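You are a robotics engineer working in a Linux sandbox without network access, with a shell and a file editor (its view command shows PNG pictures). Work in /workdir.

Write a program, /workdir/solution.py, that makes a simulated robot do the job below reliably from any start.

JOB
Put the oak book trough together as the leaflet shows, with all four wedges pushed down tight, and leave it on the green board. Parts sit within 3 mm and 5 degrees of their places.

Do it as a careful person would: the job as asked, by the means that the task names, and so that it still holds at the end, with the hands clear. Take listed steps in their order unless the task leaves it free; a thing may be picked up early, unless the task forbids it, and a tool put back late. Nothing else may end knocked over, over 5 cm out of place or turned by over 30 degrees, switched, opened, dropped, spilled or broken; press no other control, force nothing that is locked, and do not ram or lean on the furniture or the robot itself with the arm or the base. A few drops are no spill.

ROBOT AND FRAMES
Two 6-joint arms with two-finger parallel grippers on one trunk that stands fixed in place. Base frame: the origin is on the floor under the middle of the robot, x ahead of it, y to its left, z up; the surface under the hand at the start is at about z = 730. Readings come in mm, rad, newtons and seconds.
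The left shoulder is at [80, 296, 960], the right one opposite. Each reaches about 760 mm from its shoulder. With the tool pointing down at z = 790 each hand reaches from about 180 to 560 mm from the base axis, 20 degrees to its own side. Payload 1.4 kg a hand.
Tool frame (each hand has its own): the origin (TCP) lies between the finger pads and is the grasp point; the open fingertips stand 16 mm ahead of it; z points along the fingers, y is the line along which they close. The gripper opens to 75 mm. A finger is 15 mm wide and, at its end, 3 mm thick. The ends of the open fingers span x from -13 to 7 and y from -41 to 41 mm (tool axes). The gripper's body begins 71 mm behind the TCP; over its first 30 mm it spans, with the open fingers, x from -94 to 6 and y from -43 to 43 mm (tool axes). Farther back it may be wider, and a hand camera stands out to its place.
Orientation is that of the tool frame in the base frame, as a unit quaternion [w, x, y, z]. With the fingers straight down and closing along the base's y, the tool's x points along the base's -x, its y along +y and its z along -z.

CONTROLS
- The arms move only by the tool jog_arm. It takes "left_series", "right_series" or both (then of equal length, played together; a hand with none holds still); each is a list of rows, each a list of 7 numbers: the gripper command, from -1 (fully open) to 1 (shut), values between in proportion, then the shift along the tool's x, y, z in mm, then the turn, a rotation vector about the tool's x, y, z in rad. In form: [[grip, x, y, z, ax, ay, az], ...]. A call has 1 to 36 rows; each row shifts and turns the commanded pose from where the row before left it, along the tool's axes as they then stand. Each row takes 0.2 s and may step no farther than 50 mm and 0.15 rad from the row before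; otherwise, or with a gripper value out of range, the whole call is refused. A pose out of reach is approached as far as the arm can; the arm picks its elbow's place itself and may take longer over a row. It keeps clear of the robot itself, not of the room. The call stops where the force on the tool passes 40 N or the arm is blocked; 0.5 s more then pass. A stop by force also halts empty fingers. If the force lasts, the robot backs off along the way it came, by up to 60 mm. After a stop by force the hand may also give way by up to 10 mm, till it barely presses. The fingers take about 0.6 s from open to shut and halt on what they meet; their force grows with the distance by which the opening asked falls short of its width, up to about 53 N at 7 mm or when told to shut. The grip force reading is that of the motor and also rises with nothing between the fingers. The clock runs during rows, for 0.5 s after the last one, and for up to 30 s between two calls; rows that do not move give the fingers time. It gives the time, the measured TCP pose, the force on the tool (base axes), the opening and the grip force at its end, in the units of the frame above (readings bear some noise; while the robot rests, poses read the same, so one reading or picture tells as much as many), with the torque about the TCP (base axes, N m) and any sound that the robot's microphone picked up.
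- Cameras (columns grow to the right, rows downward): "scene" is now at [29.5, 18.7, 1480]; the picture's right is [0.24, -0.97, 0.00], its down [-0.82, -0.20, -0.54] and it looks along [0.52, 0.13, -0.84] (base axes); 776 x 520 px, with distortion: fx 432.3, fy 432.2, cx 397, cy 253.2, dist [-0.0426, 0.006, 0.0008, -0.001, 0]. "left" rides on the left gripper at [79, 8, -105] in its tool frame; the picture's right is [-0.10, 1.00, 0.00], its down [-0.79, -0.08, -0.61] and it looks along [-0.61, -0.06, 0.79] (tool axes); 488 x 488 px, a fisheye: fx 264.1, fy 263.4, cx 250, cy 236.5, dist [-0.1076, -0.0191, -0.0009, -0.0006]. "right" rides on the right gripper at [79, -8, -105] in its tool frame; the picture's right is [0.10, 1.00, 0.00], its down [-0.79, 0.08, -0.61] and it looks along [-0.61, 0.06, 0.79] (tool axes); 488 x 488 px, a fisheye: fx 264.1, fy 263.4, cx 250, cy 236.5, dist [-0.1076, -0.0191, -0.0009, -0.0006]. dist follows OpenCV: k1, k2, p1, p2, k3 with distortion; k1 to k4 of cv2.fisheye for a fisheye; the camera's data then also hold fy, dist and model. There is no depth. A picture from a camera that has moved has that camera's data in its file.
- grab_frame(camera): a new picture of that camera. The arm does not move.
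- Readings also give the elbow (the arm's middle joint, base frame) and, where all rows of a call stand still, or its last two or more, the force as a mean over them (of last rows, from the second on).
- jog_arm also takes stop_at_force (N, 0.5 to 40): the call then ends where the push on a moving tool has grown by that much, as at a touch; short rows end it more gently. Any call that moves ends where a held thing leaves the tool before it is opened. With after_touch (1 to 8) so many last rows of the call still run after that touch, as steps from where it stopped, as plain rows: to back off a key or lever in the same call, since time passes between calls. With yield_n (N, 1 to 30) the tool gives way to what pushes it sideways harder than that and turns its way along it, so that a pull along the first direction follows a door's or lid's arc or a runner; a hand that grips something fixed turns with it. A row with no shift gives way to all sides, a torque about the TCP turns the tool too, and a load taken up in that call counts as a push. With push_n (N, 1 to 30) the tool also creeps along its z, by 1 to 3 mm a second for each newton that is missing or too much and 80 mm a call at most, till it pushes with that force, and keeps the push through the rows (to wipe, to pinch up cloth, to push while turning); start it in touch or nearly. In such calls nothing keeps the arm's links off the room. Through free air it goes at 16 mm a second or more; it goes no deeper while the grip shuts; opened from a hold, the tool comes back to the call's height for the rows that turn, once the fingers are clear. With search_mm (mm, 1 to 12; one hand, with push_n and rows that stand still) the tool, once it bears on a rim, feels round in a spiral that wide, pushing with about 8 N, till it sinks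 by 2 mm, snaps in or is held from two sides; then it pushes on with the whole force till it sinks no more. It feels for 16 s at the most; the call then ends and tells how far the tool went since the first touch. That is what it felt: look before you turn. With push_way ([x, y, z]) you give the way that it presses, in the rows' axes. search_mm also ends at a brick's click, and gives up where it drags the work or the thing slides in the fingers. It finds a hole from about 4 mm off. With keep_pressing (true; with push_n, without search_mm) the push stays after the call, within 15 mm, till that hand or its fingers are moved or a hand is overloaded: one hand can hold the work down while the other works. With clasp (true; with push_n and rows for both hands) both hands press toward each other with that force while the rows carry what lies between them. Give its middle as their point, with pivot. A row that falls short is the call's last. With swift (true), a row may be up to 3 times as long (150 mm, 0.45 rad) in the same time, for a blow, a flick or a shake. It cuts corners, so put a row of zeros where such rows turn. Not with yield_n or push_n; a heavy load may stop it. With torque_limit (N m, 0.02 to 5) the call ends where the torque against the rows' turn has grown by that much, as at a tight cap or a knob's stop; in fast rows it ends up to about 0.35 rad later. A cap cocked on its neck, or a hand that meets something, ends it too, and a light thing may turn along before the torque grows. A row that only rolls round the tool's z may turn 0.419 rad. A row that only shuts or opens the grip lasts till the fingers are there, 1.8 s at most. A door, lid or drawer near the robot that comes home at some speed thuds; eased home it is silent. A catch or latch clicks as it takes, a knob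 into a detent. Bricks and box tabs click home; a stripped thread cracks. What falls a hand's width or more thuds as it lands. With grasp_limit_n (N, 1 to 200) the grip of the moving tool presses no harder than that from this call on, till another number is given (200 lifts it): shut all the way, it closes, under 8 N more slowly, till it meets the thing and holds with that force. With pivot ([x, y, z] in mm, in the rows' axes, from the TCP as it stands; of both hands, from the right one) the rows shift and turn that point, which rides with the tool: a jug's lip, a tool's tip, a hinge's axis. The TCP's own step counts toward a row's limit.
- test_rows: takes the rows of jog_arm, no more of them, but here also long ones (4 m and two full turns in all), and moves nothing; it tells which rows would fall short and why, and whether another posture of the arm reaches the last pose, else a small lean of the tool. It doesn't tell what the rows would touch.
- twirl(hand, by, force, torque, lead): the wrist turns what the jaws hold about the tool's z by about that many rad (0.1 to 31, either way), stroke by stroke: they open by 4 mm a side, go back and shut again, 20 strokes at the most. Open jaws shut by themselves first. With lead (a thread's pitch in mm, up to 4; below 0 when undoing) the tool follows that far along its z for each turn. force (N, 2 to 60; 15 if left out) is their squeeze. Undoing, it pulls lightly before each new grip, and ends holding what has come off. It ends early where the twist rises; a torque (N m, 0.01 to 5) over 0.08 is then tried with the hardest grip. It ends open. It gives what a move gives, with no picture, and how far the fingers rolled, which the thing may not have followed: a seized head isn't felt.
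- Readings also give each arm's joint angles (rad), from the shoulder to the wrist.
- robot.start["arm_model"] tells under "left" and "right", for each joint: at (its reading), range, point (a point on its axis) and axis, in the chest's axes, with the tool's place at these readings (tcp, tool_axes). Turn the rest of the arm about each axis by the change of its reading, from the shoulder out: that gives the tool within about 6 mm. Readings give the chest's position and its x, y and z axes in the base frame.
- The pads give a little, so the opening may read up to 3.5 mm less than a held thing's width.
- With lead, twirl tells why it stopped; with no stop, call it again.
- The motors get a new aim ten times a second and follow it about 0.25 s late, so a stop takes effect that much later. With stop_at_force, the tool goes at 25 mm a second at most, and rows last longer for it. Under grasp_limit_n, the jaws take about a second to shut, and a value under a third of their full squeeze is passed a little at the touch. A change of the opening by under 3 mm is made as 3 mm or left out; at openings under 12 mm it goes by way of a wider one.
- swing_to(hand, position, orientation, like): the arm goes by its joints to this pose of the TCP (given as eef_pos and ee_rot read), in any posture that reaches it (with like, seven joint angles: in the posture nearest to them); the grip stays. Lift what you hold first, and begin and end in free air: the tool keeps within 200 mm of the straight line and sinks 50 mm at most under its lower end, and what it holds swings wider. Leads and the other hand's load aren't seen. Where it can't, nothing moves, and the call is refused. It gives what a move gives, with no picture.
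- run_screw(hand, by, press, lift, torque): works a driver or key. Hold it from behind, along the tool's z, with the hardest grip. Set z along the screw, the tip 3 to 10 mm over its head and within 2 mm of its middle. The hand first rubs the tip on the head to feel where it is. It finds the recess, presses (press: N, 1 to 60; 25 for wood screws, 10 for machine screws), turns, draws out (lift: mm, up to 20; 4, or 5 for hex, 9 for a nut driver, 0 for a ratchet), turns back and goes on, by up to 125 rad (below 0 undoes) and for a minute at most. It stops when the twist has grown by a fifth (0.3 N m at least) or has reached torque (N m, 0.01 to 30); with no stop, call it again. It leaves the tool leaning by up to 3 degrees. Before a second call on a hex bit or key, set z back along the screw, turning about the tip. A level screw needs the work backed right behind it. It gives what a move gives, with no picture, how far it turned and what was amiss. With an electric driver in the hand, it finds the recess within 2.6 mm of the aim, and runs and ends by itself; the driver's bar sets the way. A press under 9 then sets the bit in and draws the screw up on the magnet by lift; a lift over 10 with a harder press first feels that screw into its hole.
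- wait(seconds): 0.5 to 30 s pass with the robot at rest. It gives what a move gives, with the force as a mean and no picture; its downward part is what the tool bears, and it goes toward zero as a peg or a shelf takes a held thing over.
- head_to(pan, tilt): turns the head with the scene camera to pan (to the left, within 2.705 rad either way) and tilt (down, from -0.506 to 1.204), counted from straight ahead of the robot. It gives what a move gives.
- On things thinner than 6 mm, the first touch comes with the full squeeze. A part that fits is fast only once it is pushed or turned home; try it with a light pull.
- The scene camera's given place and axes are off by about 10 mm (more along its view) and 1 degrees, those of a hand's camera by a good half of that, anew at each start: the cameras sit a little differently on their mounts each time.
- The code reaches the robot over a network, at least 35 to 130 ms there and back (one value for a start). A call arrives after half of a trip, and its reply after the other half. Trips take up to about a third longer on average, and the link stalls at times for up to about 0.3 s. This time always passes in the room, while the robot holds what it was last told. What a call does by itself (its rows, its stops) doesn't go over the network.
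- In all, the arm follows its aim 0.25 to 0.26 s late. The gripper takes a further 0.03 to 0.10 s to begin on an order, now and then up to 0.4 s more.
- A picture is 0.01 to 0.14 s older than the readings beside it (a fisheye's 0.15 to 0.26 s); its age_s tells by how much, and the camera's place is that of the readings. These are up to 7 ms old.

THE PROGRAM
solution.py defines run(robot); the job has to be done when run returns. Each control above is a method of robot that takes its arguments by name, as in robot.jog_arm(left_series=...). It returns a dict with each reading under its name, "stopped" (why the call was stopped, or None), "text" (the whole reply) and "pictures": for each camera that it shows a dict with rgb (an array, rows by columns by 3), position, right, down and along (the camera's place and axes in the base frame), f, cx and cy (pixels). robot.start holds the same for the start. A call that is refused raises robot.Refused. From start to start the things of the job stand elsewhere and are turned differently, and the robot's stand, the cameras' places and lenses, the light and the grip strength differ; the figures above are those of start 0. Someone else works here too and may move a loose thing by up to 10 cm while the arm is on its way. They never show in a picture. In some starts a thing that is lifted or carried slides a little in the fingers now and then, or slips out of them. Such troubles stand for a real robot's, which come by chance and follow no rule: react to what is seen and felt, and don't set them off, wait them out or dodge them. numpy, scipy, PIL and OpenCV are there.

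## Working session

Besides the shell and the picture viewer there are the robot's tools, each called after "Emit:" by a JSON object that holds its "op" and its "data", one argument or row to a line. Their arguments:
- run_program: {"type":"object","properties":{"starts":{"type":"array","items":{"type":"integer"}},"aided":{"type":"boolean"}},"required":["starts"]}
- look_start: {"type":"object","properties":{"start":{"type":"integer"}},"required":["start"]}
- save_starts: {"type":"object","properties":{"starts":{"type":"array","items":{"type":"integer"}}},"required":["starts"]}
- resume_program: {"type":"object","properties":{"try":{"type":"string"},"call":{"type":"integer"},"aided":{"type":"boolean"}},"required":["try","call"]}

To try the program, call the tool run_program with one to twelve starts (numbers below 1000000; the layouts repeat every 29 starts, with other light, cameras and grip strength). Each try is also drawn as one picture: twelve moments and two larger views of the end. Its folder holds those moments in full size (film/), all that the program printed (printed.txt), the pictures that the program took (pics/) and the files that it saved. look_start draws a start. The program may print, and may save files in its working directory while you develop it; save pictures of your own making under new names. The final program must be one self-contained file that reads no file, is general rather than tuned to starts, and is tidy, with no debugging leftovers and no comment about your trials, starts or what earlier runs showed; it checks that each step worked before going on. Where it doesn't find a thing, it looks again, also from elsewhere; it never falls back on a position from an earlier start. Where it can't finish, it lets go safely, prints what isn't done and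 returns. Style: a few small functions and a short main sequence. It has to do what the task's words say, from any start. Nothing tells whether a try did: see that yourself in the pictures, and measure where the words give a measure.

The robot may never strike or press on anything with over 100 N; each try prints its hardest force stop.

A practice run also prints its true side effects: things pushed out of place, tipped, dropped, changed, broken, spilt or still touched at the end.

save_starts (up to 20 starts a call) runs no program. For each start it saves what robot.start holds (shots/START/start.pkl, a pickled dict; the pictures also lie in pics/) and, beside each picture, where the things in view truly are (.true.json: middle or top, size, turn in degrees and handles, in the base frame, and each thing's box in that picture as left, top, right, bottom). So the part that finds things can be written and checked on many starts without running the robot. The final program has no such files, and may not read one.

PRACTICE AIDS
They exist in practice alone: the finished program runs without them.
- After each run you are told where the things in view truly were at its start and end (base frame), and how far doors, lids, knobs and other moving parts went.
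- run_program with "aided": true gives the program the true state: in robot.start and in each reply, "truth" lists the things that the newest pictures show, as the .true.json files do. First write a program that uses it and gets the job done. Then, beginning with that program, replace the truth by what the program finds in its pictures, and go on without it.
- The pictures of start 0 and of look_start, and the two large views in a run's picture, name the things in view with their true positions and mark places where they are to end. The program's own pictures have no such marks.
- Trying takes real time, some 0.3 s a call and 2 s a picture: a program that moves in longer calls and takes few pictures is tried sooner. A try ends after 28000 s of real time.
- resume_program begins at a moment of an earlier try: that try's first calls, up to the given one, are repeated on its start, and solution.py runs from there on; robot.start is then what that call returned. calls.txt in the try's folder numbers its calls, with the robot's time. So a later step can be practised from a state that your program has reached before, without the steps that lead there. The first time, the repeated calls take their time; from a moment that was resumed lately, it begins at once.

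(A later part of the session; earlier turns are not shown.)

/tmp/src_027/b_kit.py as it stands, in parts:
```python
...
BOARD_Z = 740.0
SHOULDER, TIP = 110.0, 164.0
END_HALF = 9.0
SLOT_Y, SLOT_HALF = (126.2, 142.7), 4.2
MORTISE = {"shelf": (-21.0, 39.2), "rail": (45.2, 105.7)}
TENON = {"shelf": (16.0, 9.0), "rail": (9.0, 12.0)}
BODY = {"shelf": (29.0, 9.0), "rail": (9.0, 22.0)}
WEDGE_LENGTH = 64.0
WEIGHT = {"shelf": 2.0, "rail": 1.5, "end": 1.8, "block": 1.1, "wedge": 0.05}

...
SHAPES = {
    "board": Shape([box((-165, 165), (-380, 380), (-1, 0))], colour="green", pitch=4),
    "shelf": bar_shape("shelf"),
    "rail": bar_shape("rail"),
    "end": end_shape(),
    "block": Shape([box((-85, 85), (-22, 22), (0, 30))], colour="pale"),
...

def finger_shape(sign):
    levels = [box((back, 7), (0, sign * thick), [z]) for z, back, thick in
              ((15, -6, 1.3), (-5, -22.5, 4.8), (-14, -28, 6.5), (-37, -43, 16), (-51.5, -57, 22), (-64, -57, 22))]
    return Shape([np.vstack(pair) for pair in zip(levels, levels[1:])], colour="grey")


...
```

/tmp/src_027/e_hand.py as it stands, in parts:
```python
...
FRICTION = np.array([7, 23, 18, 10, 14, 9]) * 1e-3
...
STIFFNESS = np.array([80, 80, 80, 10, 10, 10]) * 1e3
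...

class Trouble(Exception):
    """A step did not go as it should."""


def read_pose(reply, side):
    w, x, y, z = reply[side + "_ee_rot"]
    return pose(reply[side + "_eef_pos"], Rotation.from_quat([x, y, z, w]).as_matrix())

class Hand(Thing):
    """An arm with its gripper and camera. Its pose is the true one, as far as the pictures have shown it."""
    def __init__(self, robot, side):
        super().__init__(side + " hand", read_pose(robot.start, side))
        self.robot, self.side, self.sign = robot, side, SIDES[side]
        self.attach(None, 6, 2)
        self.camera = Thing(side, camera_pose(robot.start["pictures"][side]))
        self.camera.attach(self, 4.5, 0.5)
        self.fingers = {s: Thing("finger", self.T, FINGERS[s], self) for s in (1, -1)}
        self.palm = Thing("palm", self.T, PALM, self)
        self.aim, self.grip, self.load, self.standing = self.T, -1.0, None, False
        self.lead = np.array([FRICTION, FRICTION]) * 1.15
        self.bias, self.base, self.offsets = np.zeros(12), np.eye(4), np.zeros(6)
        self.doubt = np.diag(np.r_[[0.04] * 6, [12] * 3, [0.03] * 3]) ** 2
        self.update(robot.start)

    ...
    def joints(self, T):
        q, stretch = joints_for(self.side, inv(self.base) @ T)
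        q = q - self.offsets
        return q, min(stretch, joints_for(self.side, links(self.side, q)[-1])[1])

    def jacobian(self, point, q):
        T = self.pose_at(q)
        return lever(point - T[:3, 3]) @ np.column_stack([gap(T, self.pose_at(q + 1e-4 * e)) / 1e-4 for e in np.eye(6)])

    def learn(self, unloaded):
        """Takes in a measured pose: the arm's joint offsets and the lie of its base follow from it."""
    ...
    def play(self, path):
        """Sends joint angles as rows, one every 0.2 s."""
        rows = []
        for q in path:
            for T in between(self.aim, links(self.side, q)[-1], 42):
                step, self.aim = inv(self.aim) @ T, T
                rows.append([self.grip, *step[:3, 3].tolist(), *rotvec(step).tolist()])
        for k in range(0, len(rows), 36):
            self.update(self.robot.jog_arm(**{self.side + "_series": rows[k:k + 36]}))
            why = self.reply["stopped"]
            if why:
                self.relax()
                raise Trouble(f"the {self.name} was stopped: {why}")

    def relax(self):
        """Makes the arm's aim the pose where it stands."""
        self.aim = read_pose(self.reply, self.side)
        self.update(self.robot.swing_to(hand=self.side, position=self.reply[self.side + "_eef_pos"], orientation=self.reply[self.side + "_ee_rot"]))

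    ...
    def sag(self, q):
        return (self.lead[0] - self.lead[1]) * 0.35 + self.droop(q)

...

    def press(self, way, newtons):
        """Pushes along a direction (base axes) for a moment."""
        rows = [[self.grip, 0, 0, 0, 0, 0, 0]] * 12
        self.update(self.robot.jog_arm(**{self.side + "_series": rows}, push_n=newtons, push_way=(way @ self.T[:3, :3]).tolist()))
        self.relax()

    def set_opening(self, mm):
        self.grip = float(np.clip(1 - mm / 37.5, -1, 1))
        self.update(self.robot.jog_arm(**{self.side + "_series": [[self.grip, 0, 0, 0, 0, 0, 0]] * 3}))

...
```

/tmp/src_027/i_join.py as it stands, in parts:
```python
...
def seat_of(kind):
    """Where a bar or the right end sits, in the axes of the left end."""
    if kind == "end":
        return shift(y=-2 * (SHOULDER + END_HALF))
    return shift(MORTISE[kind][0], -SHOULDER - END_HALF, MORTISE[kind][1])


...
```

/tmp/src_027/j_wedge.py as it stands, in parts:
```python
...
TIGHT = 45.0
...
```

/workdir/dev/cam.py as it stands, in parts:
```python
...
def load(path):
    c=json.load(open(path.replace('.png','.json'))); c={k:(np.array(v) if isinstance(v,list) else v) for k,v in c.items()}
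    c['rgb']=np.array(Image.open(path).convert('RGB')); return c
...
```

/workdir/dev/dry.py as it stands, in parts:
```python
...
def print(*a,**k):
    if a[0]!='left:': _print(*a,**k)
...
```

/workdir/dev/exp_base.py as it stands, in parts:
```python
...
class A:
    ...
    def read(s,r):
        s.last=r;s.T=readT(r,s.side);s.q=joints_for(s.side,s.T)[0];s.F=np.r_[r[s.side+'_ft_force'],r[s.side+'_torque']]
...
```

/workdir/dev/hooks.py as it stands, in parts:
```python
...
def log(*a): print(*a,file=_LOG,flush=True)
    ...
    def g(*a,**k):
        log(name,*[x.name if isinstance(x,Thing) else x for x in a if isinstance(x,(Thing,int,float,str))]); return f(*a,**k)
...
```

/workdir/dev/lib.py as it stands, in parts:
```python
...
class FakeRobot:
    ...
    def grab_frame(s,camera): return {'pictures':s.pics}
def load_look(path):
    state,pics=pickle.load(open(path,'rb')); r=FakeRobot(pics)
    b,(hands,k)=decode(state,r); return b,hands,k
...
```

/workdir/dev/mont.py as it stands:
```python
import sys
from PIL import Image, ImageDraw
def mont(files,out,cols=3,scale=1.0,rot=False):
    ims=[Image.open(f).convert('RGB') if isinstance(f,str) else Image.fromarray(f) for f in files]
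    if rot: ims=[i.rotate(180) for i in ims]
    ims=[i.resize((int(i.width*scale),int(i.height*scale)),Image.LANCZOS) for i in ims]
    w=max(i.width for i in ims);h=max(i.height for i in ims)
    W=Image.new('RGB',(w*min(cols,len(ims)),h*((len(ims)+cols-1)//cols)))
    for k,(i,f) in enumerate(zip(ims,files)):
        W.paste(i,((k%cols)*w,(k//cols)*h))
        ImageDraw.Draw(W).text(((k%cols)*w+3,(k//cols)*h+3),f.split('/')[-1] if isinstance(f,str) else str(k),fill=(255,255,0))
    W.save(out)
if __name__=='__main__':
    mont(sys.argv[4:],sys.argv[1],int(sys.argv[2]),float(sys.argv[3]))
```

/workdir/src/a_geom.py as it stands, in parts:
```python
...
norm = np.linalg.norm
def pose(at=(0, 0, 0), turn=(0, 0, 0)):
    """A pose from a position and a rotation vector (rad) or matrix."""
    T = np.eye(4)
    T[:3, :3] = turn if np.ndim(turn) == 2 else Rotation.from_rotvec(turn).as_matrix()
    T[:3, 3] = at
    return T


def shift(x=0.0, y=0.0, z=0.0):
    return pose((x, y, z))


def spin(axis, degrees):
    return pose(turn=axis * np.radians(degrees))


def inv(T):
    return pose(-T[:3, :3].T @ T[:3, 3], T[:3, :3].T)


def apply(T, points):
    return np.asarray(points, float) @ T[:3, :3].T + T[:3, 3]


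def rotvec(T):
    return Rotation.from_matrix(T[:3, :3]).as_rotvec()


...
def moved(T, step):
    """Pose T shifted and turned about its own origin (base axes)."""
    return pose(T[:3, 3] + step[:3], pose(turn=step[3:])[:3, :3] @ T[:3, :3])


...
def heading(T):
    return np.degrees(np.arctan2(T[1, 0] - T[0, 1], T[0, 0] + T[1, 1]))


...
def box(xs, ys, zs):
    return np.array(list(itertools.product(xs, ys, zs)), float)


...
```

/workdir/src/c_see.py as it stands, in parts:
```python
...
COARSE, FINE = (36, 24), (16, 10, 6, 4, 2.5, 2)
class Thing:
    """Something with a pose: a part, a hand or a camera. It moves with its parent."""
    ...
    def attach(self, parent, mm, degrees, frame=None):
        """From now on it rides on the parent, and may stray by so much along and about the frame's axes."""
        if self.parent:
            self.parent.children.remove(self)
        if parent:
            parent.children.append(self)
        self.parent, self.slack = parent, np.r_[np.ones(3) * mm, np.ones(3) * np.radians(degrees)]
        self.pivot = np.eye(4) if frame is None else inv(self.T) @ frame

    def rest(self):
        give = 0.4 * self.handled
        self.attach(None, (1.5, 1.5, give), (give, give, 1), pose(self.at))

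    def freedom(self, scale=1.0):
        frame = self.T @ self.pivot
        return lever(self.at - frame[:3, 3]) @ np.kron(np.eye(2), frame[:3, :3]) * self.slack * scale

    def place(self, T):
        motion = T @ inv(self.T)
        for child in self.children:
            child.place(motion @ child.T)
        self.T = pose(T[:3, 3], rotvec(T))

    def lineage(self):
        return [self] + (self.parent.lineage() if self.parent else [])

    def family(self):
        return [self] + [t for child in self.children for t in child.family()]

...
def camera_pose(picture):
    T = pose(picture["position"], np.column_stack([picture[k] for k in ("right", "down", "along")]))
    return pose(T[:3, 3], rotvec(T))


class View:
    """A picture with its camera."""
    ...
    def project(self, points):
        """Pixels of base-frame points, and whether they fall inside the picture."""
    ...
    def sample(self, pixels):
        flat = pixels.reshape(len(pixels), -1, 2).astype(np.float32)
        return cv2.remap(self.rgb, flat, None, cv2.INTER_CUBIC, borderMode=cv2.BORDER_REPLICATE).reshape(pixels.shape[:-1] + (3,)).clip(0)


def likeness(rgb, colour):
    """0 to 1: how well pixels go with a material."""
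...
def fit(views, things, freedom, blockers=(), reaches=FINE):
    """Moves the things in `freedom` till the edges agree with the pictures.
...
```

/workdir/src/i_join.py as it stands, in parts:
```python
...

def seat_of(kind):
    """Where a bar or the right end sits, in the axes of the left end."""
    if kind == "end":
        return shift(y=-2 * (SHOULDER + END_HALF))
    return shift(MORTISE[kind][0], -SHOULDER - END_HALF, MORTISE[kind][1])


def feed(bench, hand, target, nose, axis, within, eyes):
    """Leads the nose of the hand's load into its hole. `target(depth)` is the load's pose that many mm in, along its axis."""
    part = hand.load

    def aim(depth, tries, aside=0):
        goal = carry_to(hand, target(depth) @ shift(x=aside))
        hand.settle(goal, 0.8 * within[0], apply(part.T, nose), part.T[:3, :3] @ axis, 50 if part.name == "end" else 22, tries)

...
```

View /tmp/a.png

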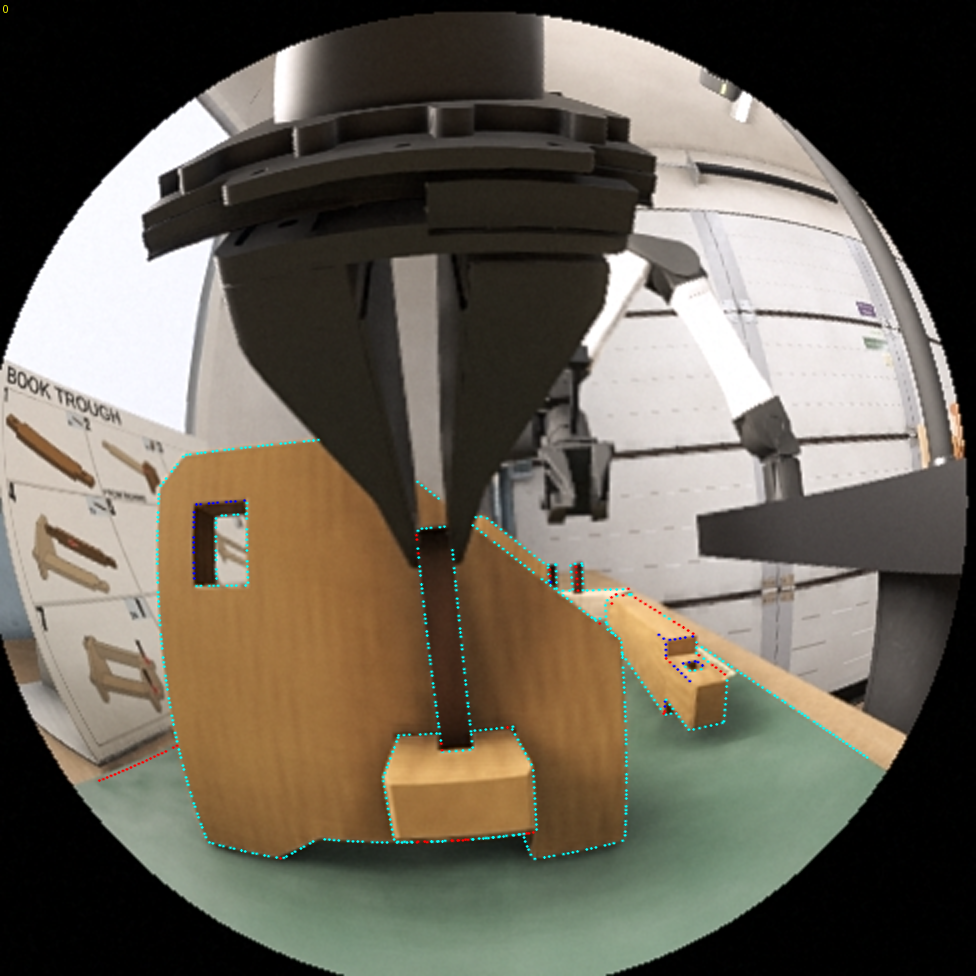

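```bash
cd /workdir && cat > /tmp/t2.py <<'EOF'
import glob,re,pickle,numpy as np
B=pickle.load(open('dev/boards.pkl','rb'))
nom={'trough shelf':[(35,0)],'trough rail':[(-105,0)],'trough end':[(30,245),(30,-245)],'wedge block':[(0,-335)]}
for d in sorted(glob.glob('runs/02[67]_*')):
    k=int(d.split('start')[1]); T=np.linalg.inv(B[k%29]); out=[]; seen={}
    for l in open(d+'/truth.txt'):
        m=re.match(r'(\d+) (\S+) (.*?) \[(.*?)\]',l)
        if m[3] in nom:
            p=(T@np.r_[np.array(m[4].split(),float),1])[:2]; e=[np.linalg.norm(p-q) for q in nom[m[3]]]; i=int(np.argmin(e)); key=m[3][-5:]+str(i)
            if min(e)>6 and key not in seen: seen[key]=1; out.append('%s look%s %.0f'%(key,m[1],min(e)))
    takes=[];n=0
    for l in open(d+'/log.txt'):
        w=l.split()
        if w[0]=='look': n=int(w[1])+1
        if w[0]=='take' and w[3]!='wedge': takes.append('%s%s@%d'%(w[1][0],w[3],n))
    print(d[5:],out,takes[:6])
EOF
python3 /tmp/t2.py
```

```text
026_start0 [] []
026_start1 [] []
026_start14 [] []
026_start18 [] []
026_start2 [] []
026_start20 [] []
026_start23 [] []
026_start25 [] []
026_start3 [] []
026_start4 [] []
026_start6 [] []
026_start8 [] []
027_start0 ['shelf0 look4 23', 'h end0 look15 76', 'block0 look46 24', 'h end1 look60 89'] ['lshelf@0', 'rshelf@7', 'lend@11', 'rblock@42', 'lend@61']
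027_start1 ['h end0 look8 26', 'shelf0 look10 50', 'block0 look23 70', ' rail0 look70 173'] ['rshelf@0', 'lend@4', 'rblock@19', 'rrail@59', 'lend@63', 'lend@92']
027_start14 ['h end0 look8 46', 'shelf0 look10 70', 'block0 look37 45', ' rail0 look79 128'] ['rshelf@0', 'lend@4', 'rblock@33', 'rrail@71', 'lend@75', 'lend@108']
027_start18 ['shelf0 look7 47', 'h end0 look8 99', 'block0 look21 49', ' rail0 look60 52', 'h end1 look111 144'] ['rshelf@0', 'lend@4', 'rblock@17', 'rrail@53', 'lend@57', 'rend@100']
027_start2 ['h end0 look8 58', 'shelf0 look10 30', 'block0 look21 48'] ['rshelf@0', 'lend@4', 'rblock@17']
027_start20 [] []
027_start23 [] []
027_start25 ['h end0 look8 30', 'shelf0 look10 47', 'block0 look22 75', 'h end1 look34 9'] ['rshelf@0', 'lend@4', 'rblock@18']
027_start3 ['h end0 look8 41', 'shelf0 look10 75', 'block0 look24 47', ' rail0 look63 125'] ['rshelf@0', 'lend@4', 'rblock@20', 'rrail@56', 'lend@60']
027_start4 ['h end0 look8 17', 'shelf0 look10 50', 'block0 look23 73', ' rail0 look62 183', 'h end1 look112 144'] ['rshelf@0', 'lend@4', 'rblock@19', 'rrail@50', 'lend@54', 'rrail@98']
027_start6 ['h end0 look8 56', 'shelf0 look10 64'] ['rshelf@0', 'lend@4', 'lend@35', 'lend@67', 'lend@100']
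027_start8 ['shelf0 look4 75', 'h end0 look15 108', 'block0 look32 64', ' rail0 look75 58', 'h end1 look134 113'] ['lshelf@0', 'rshelf@7', 'lend@11', 'rblock@28', 'rrail@66', 'lend@70']
```

```bash
cd /workdir && python3 - <<'EOF'
def sub(f,a,b,n=1):
    s=open(f).read(); assert s.count(a)>=1,(f,a); assert n!=1 or s.count(a)==1,(f,a,s.count(a)); open(f,'w').write(s.replace(a,b))
f='src/c_see.py'
sub(f,'''        """From now on it rides on the parent, and may stray by so much along and about the frame's axes."""''',
'''        """From now on it rides on the parent, and may stray by so much along and about the frame's axes, else the base's."""''')
sub(f,'''        self.pivot = np.eye(4) if frame is None else inv(self.T) @ frame
''','''        self.pivot = None if frame is None else inv(self.T) @ frame
''')
sub(f,"(give, give, 1), pose(self.at))","(give, give, 1))")
sub(f,"        frame = self.T @ self.pivot\n","        frame = pose(self.at) if self.pivot is None else self.T @ self.pivot\n")
f='src/e_hand.py'
sub(f,'''class Trouble(Exception):
    """A step did not go as it should."""
''','''class Trouble(Exception):
    """A step did not go as it should; `part` is one that has to be found again."""

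    def __init__(self, message, part=None):
        super().__init__(message)
        self.part = part
''')
sub(f,'''        self.aim, self.grip, self.load, self.standing = self.T, -1.0, None, False
''','''        self.aim, self.grip, self.load, self.width, self.standing = self.T, -1.0, None, 0.0, False
''')
sub(f,'''            why = self.reply["stopped"]
            if why:
                self.relax()
                raise Trouble(f"the {self.name} was stopped: {why}")
''','''            if self.reply["stopped"] or "out of reach" in self.reply["text"]:
                why = self.reply["stopped"] or "out of reach"
                self.relax()
                raise Trouble(f"the {self.name} was stopped: {why}")
''')
s=open(f).read(); i=s.index('    def press(self'); j=s.index('    def set_opening')
s=s[:i]+'''    def push(self, point, force):
        """Bears on a point with a force (base axes) for a moment, by bending the soft joints."""
        bend = force @ self.jacobian(point, self.q)[:3] / STIFFNESS
        bend += FRICTION * np.tanh(bend / FRICTION)
        for shares in ((0.2, 0.4, 0.6, 0.8, 1, 1, 1), (0.6, 0.3, 0, 0)):
            self.play([self.q + self.sag(self.q) + share * bend for share in shares])

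'''+s[j:]
open(f,'w').write(s)
f='src/b_kit.py'
sub(f,'''WEDGE_LENGTH = 64.0
''','''WEDGE_LENGTH, TIGHT = 64.0, 45.0
POCKETS = (-60, -20, 20, 60)
''')
sub(f,'''SHOULDER, TIP = 110.0, 164.0
''','''SHOULDER, TIP = 110.0, 164.0
ENTRY = TIP - SHOULDER
''')
sub(f,'''def finger_shape(sign):''','''def seat_of(kind):
    """Where a bar or the right end sits, in the axes of the left end."""
    if kind == "end":
        return shift(y=-2 * (SHOULDER + END_HALF))
    return shift(MORTISE[kind][0], -SHOULDER - END_HALF, MORTISE[kind][1])


def slot_of(kind, side, depth=TIGHT, short=0.0):
    """A wedge whose tip is so far down its slot, in the axes of a bar that is so far short of home. At first it leans away from the end."""
    lean = np.interp(depth, (10, TIGHT), (8, 3.2))
    return shift(0, side * (135.35 + short / 2), TENON[kind][1]) @ spin(X, -lean * side) @ shift(z=-depth)


def finger_shape(sign):''')
EOF
cat > src/f_bench.py <<'EOF'


# ---------------------------------------------------------------- the bench: what is where

# For each kind of joined part: the point that it turns about, how far it may stray between two looks, and its limits (mm, degrees).
TENON_PLAY = (0.2, 1, 0.2, 1, 0.3, 1), (-0.3, -48, -0.3, -4, -2, -4), (0.3, 0, 0.3, 4, 2, 4)
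PLAY = {"shelf": ((0, 119, 0), *TENON_PLAY), "rail": ((0, 119, 0), *TENON_PLAY), "end": ((-21, 0, 39), *TENON_PLAY),
        "wedge": ((0, 0, 30), (0.3, 0.5, 1.5, 1.5, 0.7, 1), (-0.4, -2, -3, -12, -2, -3), (0.4, 2, 35, 12, 2, 3))}


def misfit(part, target, point=(0, 0, 0)):
    """How far a point of the part is from where the target pose has it, and its turn in degrees, in the target's axes."""
    off = inv(target) @ part.T
    return np.r_[apply(off, point) - point, np.degrees(rotvec(off))]


def sunk(bar, end, side):
    """How far the bar's tenon on that side (1: left) reaches into or through the end."""
    return END_HALF + side * apply(inv(end.T) @ bar.T, (0, side * TIP, 0))[1]


class Bench:
    """The robot's hands and cameras, the board and the parts."""

    def __init__(self, robot):
        self.robot = robot
        self.left, self.right = self.hands = Hand(robot, "left"), Hand(robot, "right")
        self.head = Thing("head", camera_pose(robot.start["pictures"]["scene"]))
        self.head.attach(None, 0.5, 0.05)
        self.head.camera = Thing("scene", self.head.T, parent=self.head)
        self.board = Thing("board", shift(z=BOARD_Z), SHAPES["board"])
        self.parts = [Thing(name, np.eye(4), SHAPES[name]) for name in ("shelf", "rail", "end", "end", "block")]
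        self.shelf, self.rail, *self.ends, self.block = self.parts
        self.bars = self.shelf, self.rail
        self.wedges = [Thing("wedge", shift(x, 0, 5), SHAPES["wedge"]) for x in POCKETS]
        self.parts += self.wedges
        self.joints = {wedge: (self.block, wedge.T) for wedge in self.wedges}
        self.tight, self.views, self.block_home = [], [], None
        self.relink()

    def other(self, hand):
        return self.right if hand is self.left else self.left

    def seats(self, part):
        """Where a part can be joined: each host with the part's pose in its axes."""
        if part in self.wedges:
            return [(self.block, shift(x, 0, 5)) for x in POCKETS] + [(bar, slot_of(bar.name, s)) for bar in self.bars for s in (1, -1)]
        if part is self.ends[1]:
            return [(self.shelf, inv(seat_of("shelf")) @ seat_of("end"))]
        return [(self.ends[0], seat_of(part.name))] if part in self.bars else []

    def wedge_in(self, bar, side):
        return next((w for w in self.wedges if self.host(w) is bar and self.joints[w][1][1, 3] * side > 0), None)

    def host(self, part):
        return self.joints.get(part, [None])[0]

    def short_of_home(self, part):
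        """The part's misfit at its joint."""
        host, seat = self.joints[part]
        return misfit(part, host.T @ seat, PLAY[part.name][0])

    def view(self, camera):
        return View(self.robot.grab_frame(camera=camera.name)["pictures"][camera.name], camera)

    def blockers(self):
        return [t for hand in self.hands for t in (hand.palm, *hand.fingers.values())]

    def relink(self):
        """Hangs each part on what bears it: a hand, a part that it is joined to, or the board."""
        loads = {hand.load: hand for hand in self.hands if hand.load}
        for part in self.parts:
            part.attach(None, 0, 0)
        hung = list(loads)
        for root in list(loads) + self.parts:
            if root in loads:
                root.attach(loads[root], (1.5, 0.4, 1.5), (0.7, 1.5, 0.7), loads[root].T)
            elif root in hung:
                continue
            else:
                root.rest()
                hung.append(root)
            chain = [] if root in self.wedges else [root]
            for near in chain:
                for part, (host, seat) in self.joints.items():
                    far = {part: host, host: part}.get(near)
                    if far and far not in hung:
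                        point, stray, *limits = PLAY[part.name]
                        frame = host.T @ seat @ pose(point)
                        off = self.short_of_home(part).clip(*limits)
                        motion = frame @ pose(off[:3], np.radians(off[3:])) @ inv(part.T @ pose(point))
                        far.place((motion if far is part else inv(motion)) @ far.T)
                        far.attach(near, stray[:3], stray[3:], frame)
                        hung.append(far)
                        chain.append(far)

    def look(self, *eyes):
        """Takes pictures with these hands or the head, and brings their poses and those of the parts in line with them."""
        views = self.views = [self.view(eye.camera) for eye in eyes]
        self.relink()
        movers = [t for t in (*self.hands, self.head) if t in eyes or any(child in self.parts for child in t.children)]
        free = sorted(movers + self.parts, key=lambda t: len(t.lineage()))

        def explain(start, scale=1, reaches=FINE, stray=None):
            for thing, (T, *_) in start.items():
                thing.place(T)
            if stray:
                others = [p for p in self.parts if p not in stray.family()]
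                fit(views, [p for p in self.parts if p not in others], {stray: stray.freedom(8)}, others + self.blockers(), COARSE + FINE)
            share = fit(views, [self.board] + self.parts, {t: t.freedom(scale) for t in free}, self.blockers(), reaches)
            return share, {t: (t.T, t.found, t.in_view) for t in free}
        before = {t: (t.T,) for t in free}
        share, best = explain(before)
        if share < 0.85:
            share, best = max((share, best), explain(before, 2.5, COARSE + FINE), key=lambda r: r[0])
        for part in free:
            if best[part][2] > 30 and best[part][1] < 0.85:
                other_share, other = explain(best, 1, FINE[2:], part)
                if other[part][1] > best[part][1] + 0.05 and other_share > share and other[part][2] > 0.7 * best[part][2]:
                    share, best = other_share, other
        for thing, (T, thing.found, thing.in_view) in best.items():
            thing.place(T)
        for hand in self.hands:
            if hand in movers:
                hand.learn(hand in eyes and share > 0.8 and not hand.load)
        return share
EOF
cat > src/f_find.py <<'EOF'


# ---------------------------------------------------------------- finding things with no first guess

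LIES = {
    "shelf": [shift(z=9), shift(z=29) @ spin(Y, 90)],
    "rail": [shift(z=22), shift(z=9) @ spin(Y, 90)],
    "end": [np.eye(4), pose((0, 65, 9), X * np.pi / 2), pose((0, -65, 9), -X * np.pi / 2)],
    "block": [np.eye(4)],
    "wedge": [pose((-32, 0, 3.8), Y * np.pi / 2), pose((0, 32, 4.8), X * np.radians(86.8))],
}


def flat(T):
    """The pose on the board under pose T, with the same heading."""
    return shift(*T[:2, 3], BOARD_Z) @ spin(Z, heading(T))


def plane_map(view, colour, centre, blockers):
    """How well each spot on the board's plane, 2 mm apart, shows a material; what is known to hide it counts as not."""
    corner = np.array([centre[0] - 400, centre[1] - 700, BOARD_Z])
    spots = corner + 2.0 * np.stack([*np.mgrid[:400, :700], np.zeros((400, 700))], -1)
    pixels, inside = view.project(spots)
    like = (likeness(view.sample(pixels), colour) * inside).astype(np.float32)
    eye = view.camera.at
    for thing in blockers:
        for corners in thing.shape.pieces:
            points = apply(thing.T, corners)
            if points[:, 2].max() < eye[2] - 10:
                shadow = eye + (points - eye) * ((eye[2] - BOARD_Z) / (eye[2] - points[:, 2:]))
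                cv2.fillConvexPoly(like, cv2.convexHull(((shadow - corner)[:, 1::-1] / 2).round().astype(np.int32)), 0)
    return cv2.GaussianBlur(like, (0, 0), 0.8), corner


def guesses(view, part, lie, like, corner, region):
    """Scores and poses where a part that lies in the given way may be, by its outline in a plane map."""
    shape, eye = part.shape, view.camera.at
    some, middle = slice(None, None, max(1, len(shape.points) // 110)), apply(lie, shape.corners.mean(0))

    def at(points, values=like):
        shadow = eye[:2] + (points[..., :2] - eye[:2]) * ((eye[2] - BOARD_Z) / (eye[2] - points[..., 2:]))
        cells = ((shadow - corner[:2]) / 2 + 0.5).astype(int)
        return values[cells[..., 0].clip(0, like.shape[0] - 1), cells[..., 1].clip(0, like.shape[1] - 1)]
    places = region + [0, 0, middle[2]]
    places = places[(at(places) > 0.5) & (at(places, cv2.blur(like, (61, 61))) < 0.85)]
    results, widest = [], 180 if part.name in ("end", "wedge") else 90
    for yaw in np.arange(-widest, widest, 600 / np.ptp(shape.corners, axis=0).max()):
        T = spin(Z, yaw) @ pose(-middle) @ lie
        likely = places[at(places[:, None] + 0.8 * apply(T, shape.corners[::2])).mean(1) > 0.6]
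        points, a, b = apply(T, shape.points[some]), shape.side_a[some] @ T[:3, :3].T, shape.side_b[some] @ T[:3, :3].T
        outline = ((eye - likely) @ a.T > 0) != ((eye - likely) @ b.T > 0)
        edge = likely[:, None] + points
        score = ((at(edge - 2.5 * (a + b)) - at(edge + 3.5 * (a + b))) * outline).sum(1) / outline.sum(1)
        results += [(score[k], pose(likely[k]) @ T) for k in np.argsort(-score)[:20]]
    best = []
    for score, T in sorted(results, key=lambda r: -r[0])[:200]:
        if len(best) < 4 and all(np.abs(apply(T, shape.corners) - apply(B, shape.corners)).max() > 15 for _, B in best):
            best.append((score, T))
    return best


def search(bench, view, part):
    """Looks for a part where it was, in the wedges' seats, and all over the board and round it. Gives whether it was found."""
    known = [p for p in bench.parts if p.found > 0.6 and p not in part.family()] + bench.blockers()
    before = part.T

    def seeds():
        yield before
        if part in bench.wedges:
            places = [host.T @ seat @ shift(z=up) for host, seat in bench.seats(part) for up in (0, 15)]
            yield from (T for T in places if all(norm(w.at - T[:3, 3]) > 19 for w in bench.wedges if w in known))
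        like, corner = plane_map(view, part.shape.colour, bench.board.at, known)
        region = apply(bench.board.T, box(np.arange(-220, 222, 4), np.arange(-440, 442, 4), [0]))
        lies = LIES[part.name] + [inv(flat(before)) @ before] * (part in bench.bars and bool(part.children))
        found = sorted((g for lie in lies for g in guesses(view, part, lie, like, corner, region)), key=lambda g: -g[0])
        yield from (T for _, T in found[:7])
    part.rest()
    part.found = best_fit([view], [part], part, seeds(), 3, known + part.family()[1:], [(6, 4, 3, 2, 2)], enough=0.9)
    if part.found < 0.7:
        part.place(before)
        part.found = 0
    return part.found > 0


def rejoin(bench):
    """Works out from where the parts are which of them are joined."""
    bench.joints = {}
    for part in bench.parts:
        for host, seat in bench.seats(part):
            point, _, low, high = PLAY[part.name]
            off = misfit(part, host.T @ seat, point)
            if np.abs(off - off.clip(low, high)).max() < 5:
                bench.joints[part] = host, seat
    bench.tight = [w for w in bench.tight if bench.host(w) in bench.bars]
    bench.relink()


def find_board(bench, view):
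    like, corner = plane_map(view, "green", (480, 0), [])
    results = []
    for yaw in range(-30, 31, 2):
        stencil = np.zeros((360, 480), np.float32)
        for grow, value in ((25, -1), (0, 1)):
            corners = apply(spin(Z, yaw), box((-165 - grow, 165 + grow), (-380 - grow, 380 + grow), [0]))
            cv2.fillConvexPoly(stencil, cv2.convexHull((corners[:, 1::-1] / 2 + (240, 180)).astype(np.int32)), value)
        score = cv2.filter2D(like, -1, stencil, borderType=cv2.BORDER_CONSTANT) / (stencil > 0).sum()
        cell = np.unravel_index(score.argmax(), score.shape)
        results.append((score.max(), pose(corner + 2 * np.r_[cell, 0]) @ spin(Z, yaw)))
    score, T = max(results, key=lambda r: r[0])
    bench.board.place(T)
    bench.board.rest()
    freedom = {bench.board: bench.board.freedom(20), bench.head: bench.head.freedom(20)}
    return score > 0.4 and fit([view], [bench.board], freedom, bench.blockers(), (16,) + FINE) > 0.5


def locate_hand(bench, hand):
    """Finds how the camera sits on the gripper from the fingers in its picture, then the hand's true pose from the board and the parts."""
    view = bench.view(hand.camera)
    seeds = [hand.T @ pose(off) @ inv(hand.T) @ hand.camera.T for off in (0 * X, 7 * X, -7 * X, 7 * Z, -7 * Z, 6 * Y, -6 * Y)]
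    if best_fit([view], list(hand.fingers.values()), hand.camera, seeds, 1, [hand.palm], enough=0.92) < 0.6:
        return False
    seeds = [moved(hand.T, np.r_[0, 0, 0, 0.07 * axis]) for axis in (0 * Y, Y, -Y, X, -X, Z, -Z)]
    if best_fit([view], [bench.board] + bench.parts, hand, seeds, 2.5, bench.blockers()) < 0.6:
        return False
    hand.learn(True)
    return True
EOF
cat > /tmp/t3.py <<'EOF'
exec(open('/workdir/dev/lib.py').read())
B=pickle.load(open('/workdir/dev/boards.pkl','rb'))
class R:
    def __init__(s,k): s.start=pickle.load(open('/workdir/shots/%d/start.pkl'%k,'rb'))
_bf=best_fit
def best_fit(views,things,thing,seeds,scale,blockers,passes=(COARSE,FINE),enough=0.85):
    rs=[]
    for s in seeds:
        rs.append((_bf(views,things,thing,[s],scale,blockers,passes),thing.T,thing.in_view))
    rs.sort(key=lambda r:-r[0]); thing.place(rs[0][1])
    far=[r for r in rs if norm(r[1][:3,3]-rs[0][1][:3,3])>8 and not (thing.name=='end' and r[0]>0.8)]
    OUT.append('%s %.2f/%d (%.2f/%d)'%(thing.name[0],rs[0][0],rs[0][2],*((far[0][0],far[0][2]) if far else (0,0))))
    return rs[0][0]
for f in sorted(glob.glob('/workdir/runs/02[67]_*/s000.pkl')):
    k=int(f.split('start')[1].split('/')[0]); old,_,_=load_look(f)
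    b=Bench(R(k)); b.robot=old.robot
    for h,o in zip(b.hands,old.hands): h.place(o.T)
    t=time.time(); OUT=[]
    v=b.view(b.head.camera); ok=find_board(b,v)
    r=[search(b,v,p) for p in b.parts[:5]]
    b.ends.sort(key=lambda e:-e.at[1])
    err=[norm(apply(inv(b.board.T),p.at)[:2]-q) for p,q in zip([*b.bars,*b.ends,b.block],((35,0),(-105,0),(30,245),(30,-245),(0,-335)))]
    print(f[14:25],ok,all(r),np.round(err,1),*OUT,'%.1fs'%(time.time()-t))
EOF
python3 /tmp/t3.py
```

```text
027_start0/ True True [0.6 0.7 0.9 0.2 0.4] s 1.00/134 (0.75/132) r 1.00/140 (0.82/137) e 0.99/85 (0.62/85) e 0.89/84 (0.62/85) b 0.97/66 (0.84/67) 34.2s
027_start1/ True True [0.2 1.  0.4 1.  0.8] s 1.00/123 (0.73/124) r 1.00/132 (0.78/130) e 0.96/80 (0.51/69) e 0.96/76 (0.36/91) b 1.00/52 (0.78/72) 37.1s
027_start14 True True [0.8 1.1 1.1 0.3 0.4] s 0.98/122 (0.73/124) r 0.98/130 (0.77/131) e 0.94/77 (0.63/67) e 0.90/79 (0.74/76) b 0.98/57 (0.79/56) 24.3s
027_start18 True True [0.8 1.1 1.3 0.8 0.5] s 1.00/101 (0.77/100) r 0.99/106 (0.81/105) e 0.95/60 (0.64/56) e 0.95/60 (0.73/63) b 0.98/45 (0.83/46) 35.9s
027_start2/ True True [0.7 1.  1.1 0.7 0.5] s 1.00/121 (0.75/118) r 0.98/126 (0.80/126) e 1.00/75 (0.55/66) e 1.00/72 (0.32/87) b 1.00/50 (0.67/54) 25.4s
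027_start20 True True [0.5 0.9 0.5 0.5 0.6] s 0.98/118 (0.74/118) r 0.99/123 (0.78/124) e 0.97/72 (0.31/84) e 0.94/70 (0.39/62) b 1.00/52 (0.65/48) 5.4s
027_start23 True True [0.9 1.  1.2 0.2 0.2] s 0.99/124 (0.75/121) r 0.97/132 (0.76/133) e 0.90/77 (0.78/80) e 0.88/77 (0.31/84) b 0.98/60 (0.81/59) 42.3s
027_start25 True True [0.2 0.7 1.  0.9 0.8] s 1.00/115 (0.75/122) r 0.98/128 (0.79/123) e 0.93/75 (0.42/84) e 0.95/73 (0.42/84) b 0.98/48 (0.53/51) 39.2s
027_start3/ True True [0.6 1.1 1.1 1.4 0.6] s 0.98/114 (0.77/113) r 0.97/119 (0.77/120) e 0.99/70 (0.61/64) e 1.00/69 (0.62/68) b 0.98/50 (0.84/50) 34.8s
027_start4/ True True [0.4 1.1 2.1 0.3 0.8] s 0.98/113 (0.75/110) r 0.99/117 (0.78/117) e 0.96/68 (0.58/60) e 1.00/66 (0.60/67) b 1.00/49 (0.64/50) 36.7s
027_start6/ True True [0.6 0.1 0.8 0.5 0.7] s 1.00/138 (0.74/139) r 0.99/144 (0.76/145) e 0.95/87 (0.69/86) e 0.93/80 (0.28/97) b 0.97/63 (0.84/63) 13.3s
027_start8/ True True [1.1 1.4 1.2 0.4 0.2] s 1.00/98 (0.75/96) r 0.99/103 (0.77/102) e 0.98/57 (0.67/55) e 0.93/61 (0.78/60) b 0.98/44 (0.84/43) 33.0s
```

```bash
cd /workdir && python3 - <<'EOF'
def sub(f,a,b,n=1):
    s=open(f).read(); assert s.count(a)>=1,(f,a); assert n!=1 or s.count(a)==1,(f,a,s.count(a)); open(f,'w').write(s.replace(a,b))
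f='src/f_find.py'
sub(f,'''        region = apply(bench.board.T, box(np.arange(-220, 222, 4), np.arange(-440, 442, 4), [0]))
        lies = LIES[part.name] + [inv(flat(before)) @ before] * (part in bench.bars and bool(part.children))
        found = sorted((g for lie in lies for g in guesses(view, part, lie, like, corner, region)), key=lambda g: -g[0])
        yield from (T for _, T in found[:7])
''','''        x, y = (260, 480) if part in bench.wedges else (168, 400)
        region = apply(bench.board.T, box(np.arange(-x, x + 1, 4), np.arange(-y, y + 1, 4), [0]))
        for lie in [inv(flat(before)) @ before] * (part in bench.bars and bool(part.children)) + LIES[part.name]:
            yield from guesses(view, part, lie, like, corner, region)
''')
sub(f,'''    """Scores and poses where a part that lies in the given way may be, by its outline in a plane map."""''',
'''    """The likeliest poses of a part that lies in the given way, by its outline in a plane map."""''')
sub(f,'''    for score, T in sorted(results, key=lambda r: -r[0])[:200]:
        if len(best) < 4 and all(np.abs(apply(T, shape.corners) - apply(B, shape.corners)).max() > 15 for _, B in best):
            best.append((score, T))
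''','''    for _, T in sorted(results, key=lambda r: -r[0])[:200]:
        if len(best) < 4 and all(np.abs(apply(T, shape.corners) - apply(B, shape.corners)).max() > 15 for B in best):
            best.append(T)
''')
EOF
cat > /tmp/t4.py <<'EOF'
exec(open('/workdir/dev/lib.py').read())
import re
def upgrade(b):
    for t in [b.board,b.head]+b.parts+list(b.hands): t.handled=t in b.parts[:3]
    b.head.camera=b.head; b.bars=b.shelf,b.rail; b.tight=[]
    return b
def truth_at(d,n):
    out=[]
    for l in open(d+'/truth.txt'):
        m=re.match(r'(\d+) (\S+) (.*?) \[(.*?)\]',l)
        if int(m[1])<=n: out.append((m[3],np.array(m[4].split(),float)))
    return out[::-1]
if __name__=='__main__':
  for d in sorted(glob.glob('/workdir/runs/027_*')):
    for f in sorted(glob.glob(d+'/k*.pkl')):
        n=int(f[-7:-4]); b,hands,k=load_look(f); upgrade(b)
        ws=[w for w in b.wedges if b.host(w) in b.bars and norm(w.at-hands[0].camera.at)<200 and hands[0].load is None and hands[0].T[2,2]>-0.7]
        if not ws or len(hands)>1: continue
        b.look(*hands)
        for w in ws:
            if w.in_view<15: continue
            c=apply(w.T,(0,0,32)); tr=next((p for nme,p in truth_at(d,n) if nme=='dark wedge' and norm(p[:2]-c[:2])<15),None)
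            h0=b.short_of_home(w)[2]; T0=w.T; res=[]
            others=[p for p in b.parts if p is not w]+b.blockers()
            for h in (0,3,6,10,15,21,28):
                s=best_fit(b.views,[w],w,[T0@shift(z=h-h0)],1,others,[FINE[2:]])
                res.append('%.0f:%.2f'%(b.short_of_home(w)[2],s))
            w.place(T0)
            print(d[-7:],n,b.host(w).name,'n=%d d=%.0f'%(w.in_view,norm(w.at-hands[0].camera.at)),'look %.1f'%h0,'true %.1f'%(h0+tr[2]-c[2]) if tr is not None else None,*res)
EOF
python3 /tmp/t4.py
```

```text
start18 92 rail n=51 d=194 look 13.6 true 52.2 0:0.57 3:0.62 6:0.68 10:0.82 15:0.97 21:0.93 28:0.84
_start3 48 shelf n=48 d=192 look 10.7 true 40.1 0:0.26 3:0.33 6:0.38 11:0.59 15:0.58 22:0.80 28:0.67
_start4 42 shelf n=55 d=188 look 14.4 true 25.5 0:0.50 3:0.57 6:0.63 10:0.72 15:0.87 20:0.98 28:0.82
_start4 90 rail n=53 d=185 look 9.2 true 11.3 0:0.50 3:0.56 6:0.62 9:0.85 15:0.70 20:0.73 28:0.70
_start8 71 shelf n=55 d=183 look 24.7 true 26.5 1:0.36 4:0.44 7:0.43 12:0.49 16:0.66 22:0.86 27:0.80
_start8 72 shelf n=51 d=159 look 25.4 true 26.8 1:0.55 4:0.59 7:0.62 11:0.55 16:0.49 22:0.82 26:1.00
_start8 73 shelf n=49 d=156 look 25.5 true 26.4 2:0.68 5:0.67 7:0.62 11:0.57 16:0.53 22:0.67 26:0.98
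_start8 74 shelf n=52 d=155 look 25.7 true 26.2 2:0.55 5:0.64 7:0.62 11:0.60 16:0.57 22:0.74 26:0.96
_start8 105 shelf n=52 d=197 look 24.4 true 26.2 1:0.37 4:0.41 6:0.43 11:0.42 16:0.79 22:0.84 28:0.79
_start8 120 shelf n=45 d=186 look 27.6 true 26.6 1:0.17 4:0.12 7:0.33 11:0.30 15:0.44 21:0.69 28:1.00
_start8 120 rail n=52 d=192 look 7.3 true 8.3 0:0.52 3:0.56 7:0.88 8:0.90 15:0.59 20:0.51 27:0.31
_start8 123 shelf n=64 d=162 look 26.3 true 24.7 1:0.19 4:0.49 7:0.41 11:0.37 16:0.42 21:0.95 26:1.00
_start8 129 shelf n=58 d=183 look 24.7 true 26.2 1:0.34 3:0.43 6:0.47 10:0.47 16:0.45 22:0.86 28:0.79
_start8 130 shelf n=63 d=157 look 25.4 true 27.0 1:0.41 4:0.40 6:0.46 10:0.44 15:0.46 22:0.81 25:0.95
_start8 199 shelf n=58 d=182 look 25.3 true 25.4 0:0.39 3:0.47 6:0.42 10:0.45 16:0.51 22:0.80 28:0.78
_start8 200 shelf n=65 d=159 look 25.7 true 24.7 0:0.43 4:0.44 7:0.43 11:0.43 16:0.42 22:0.83 26:0.97
_start8 232 shelf n=58 d=183 look 25.4 true 24.4 0:0.37 3:0.43 6:0.49 10:0.41 16:0.50 22:0.82 28:0.79
_start8 233 shelf n=62 d=160 look 26.1 true 25.7 0:0.32 4:0.34 6:0.46 11:0.46 16:0.45 22:0.66 26:0.98
```

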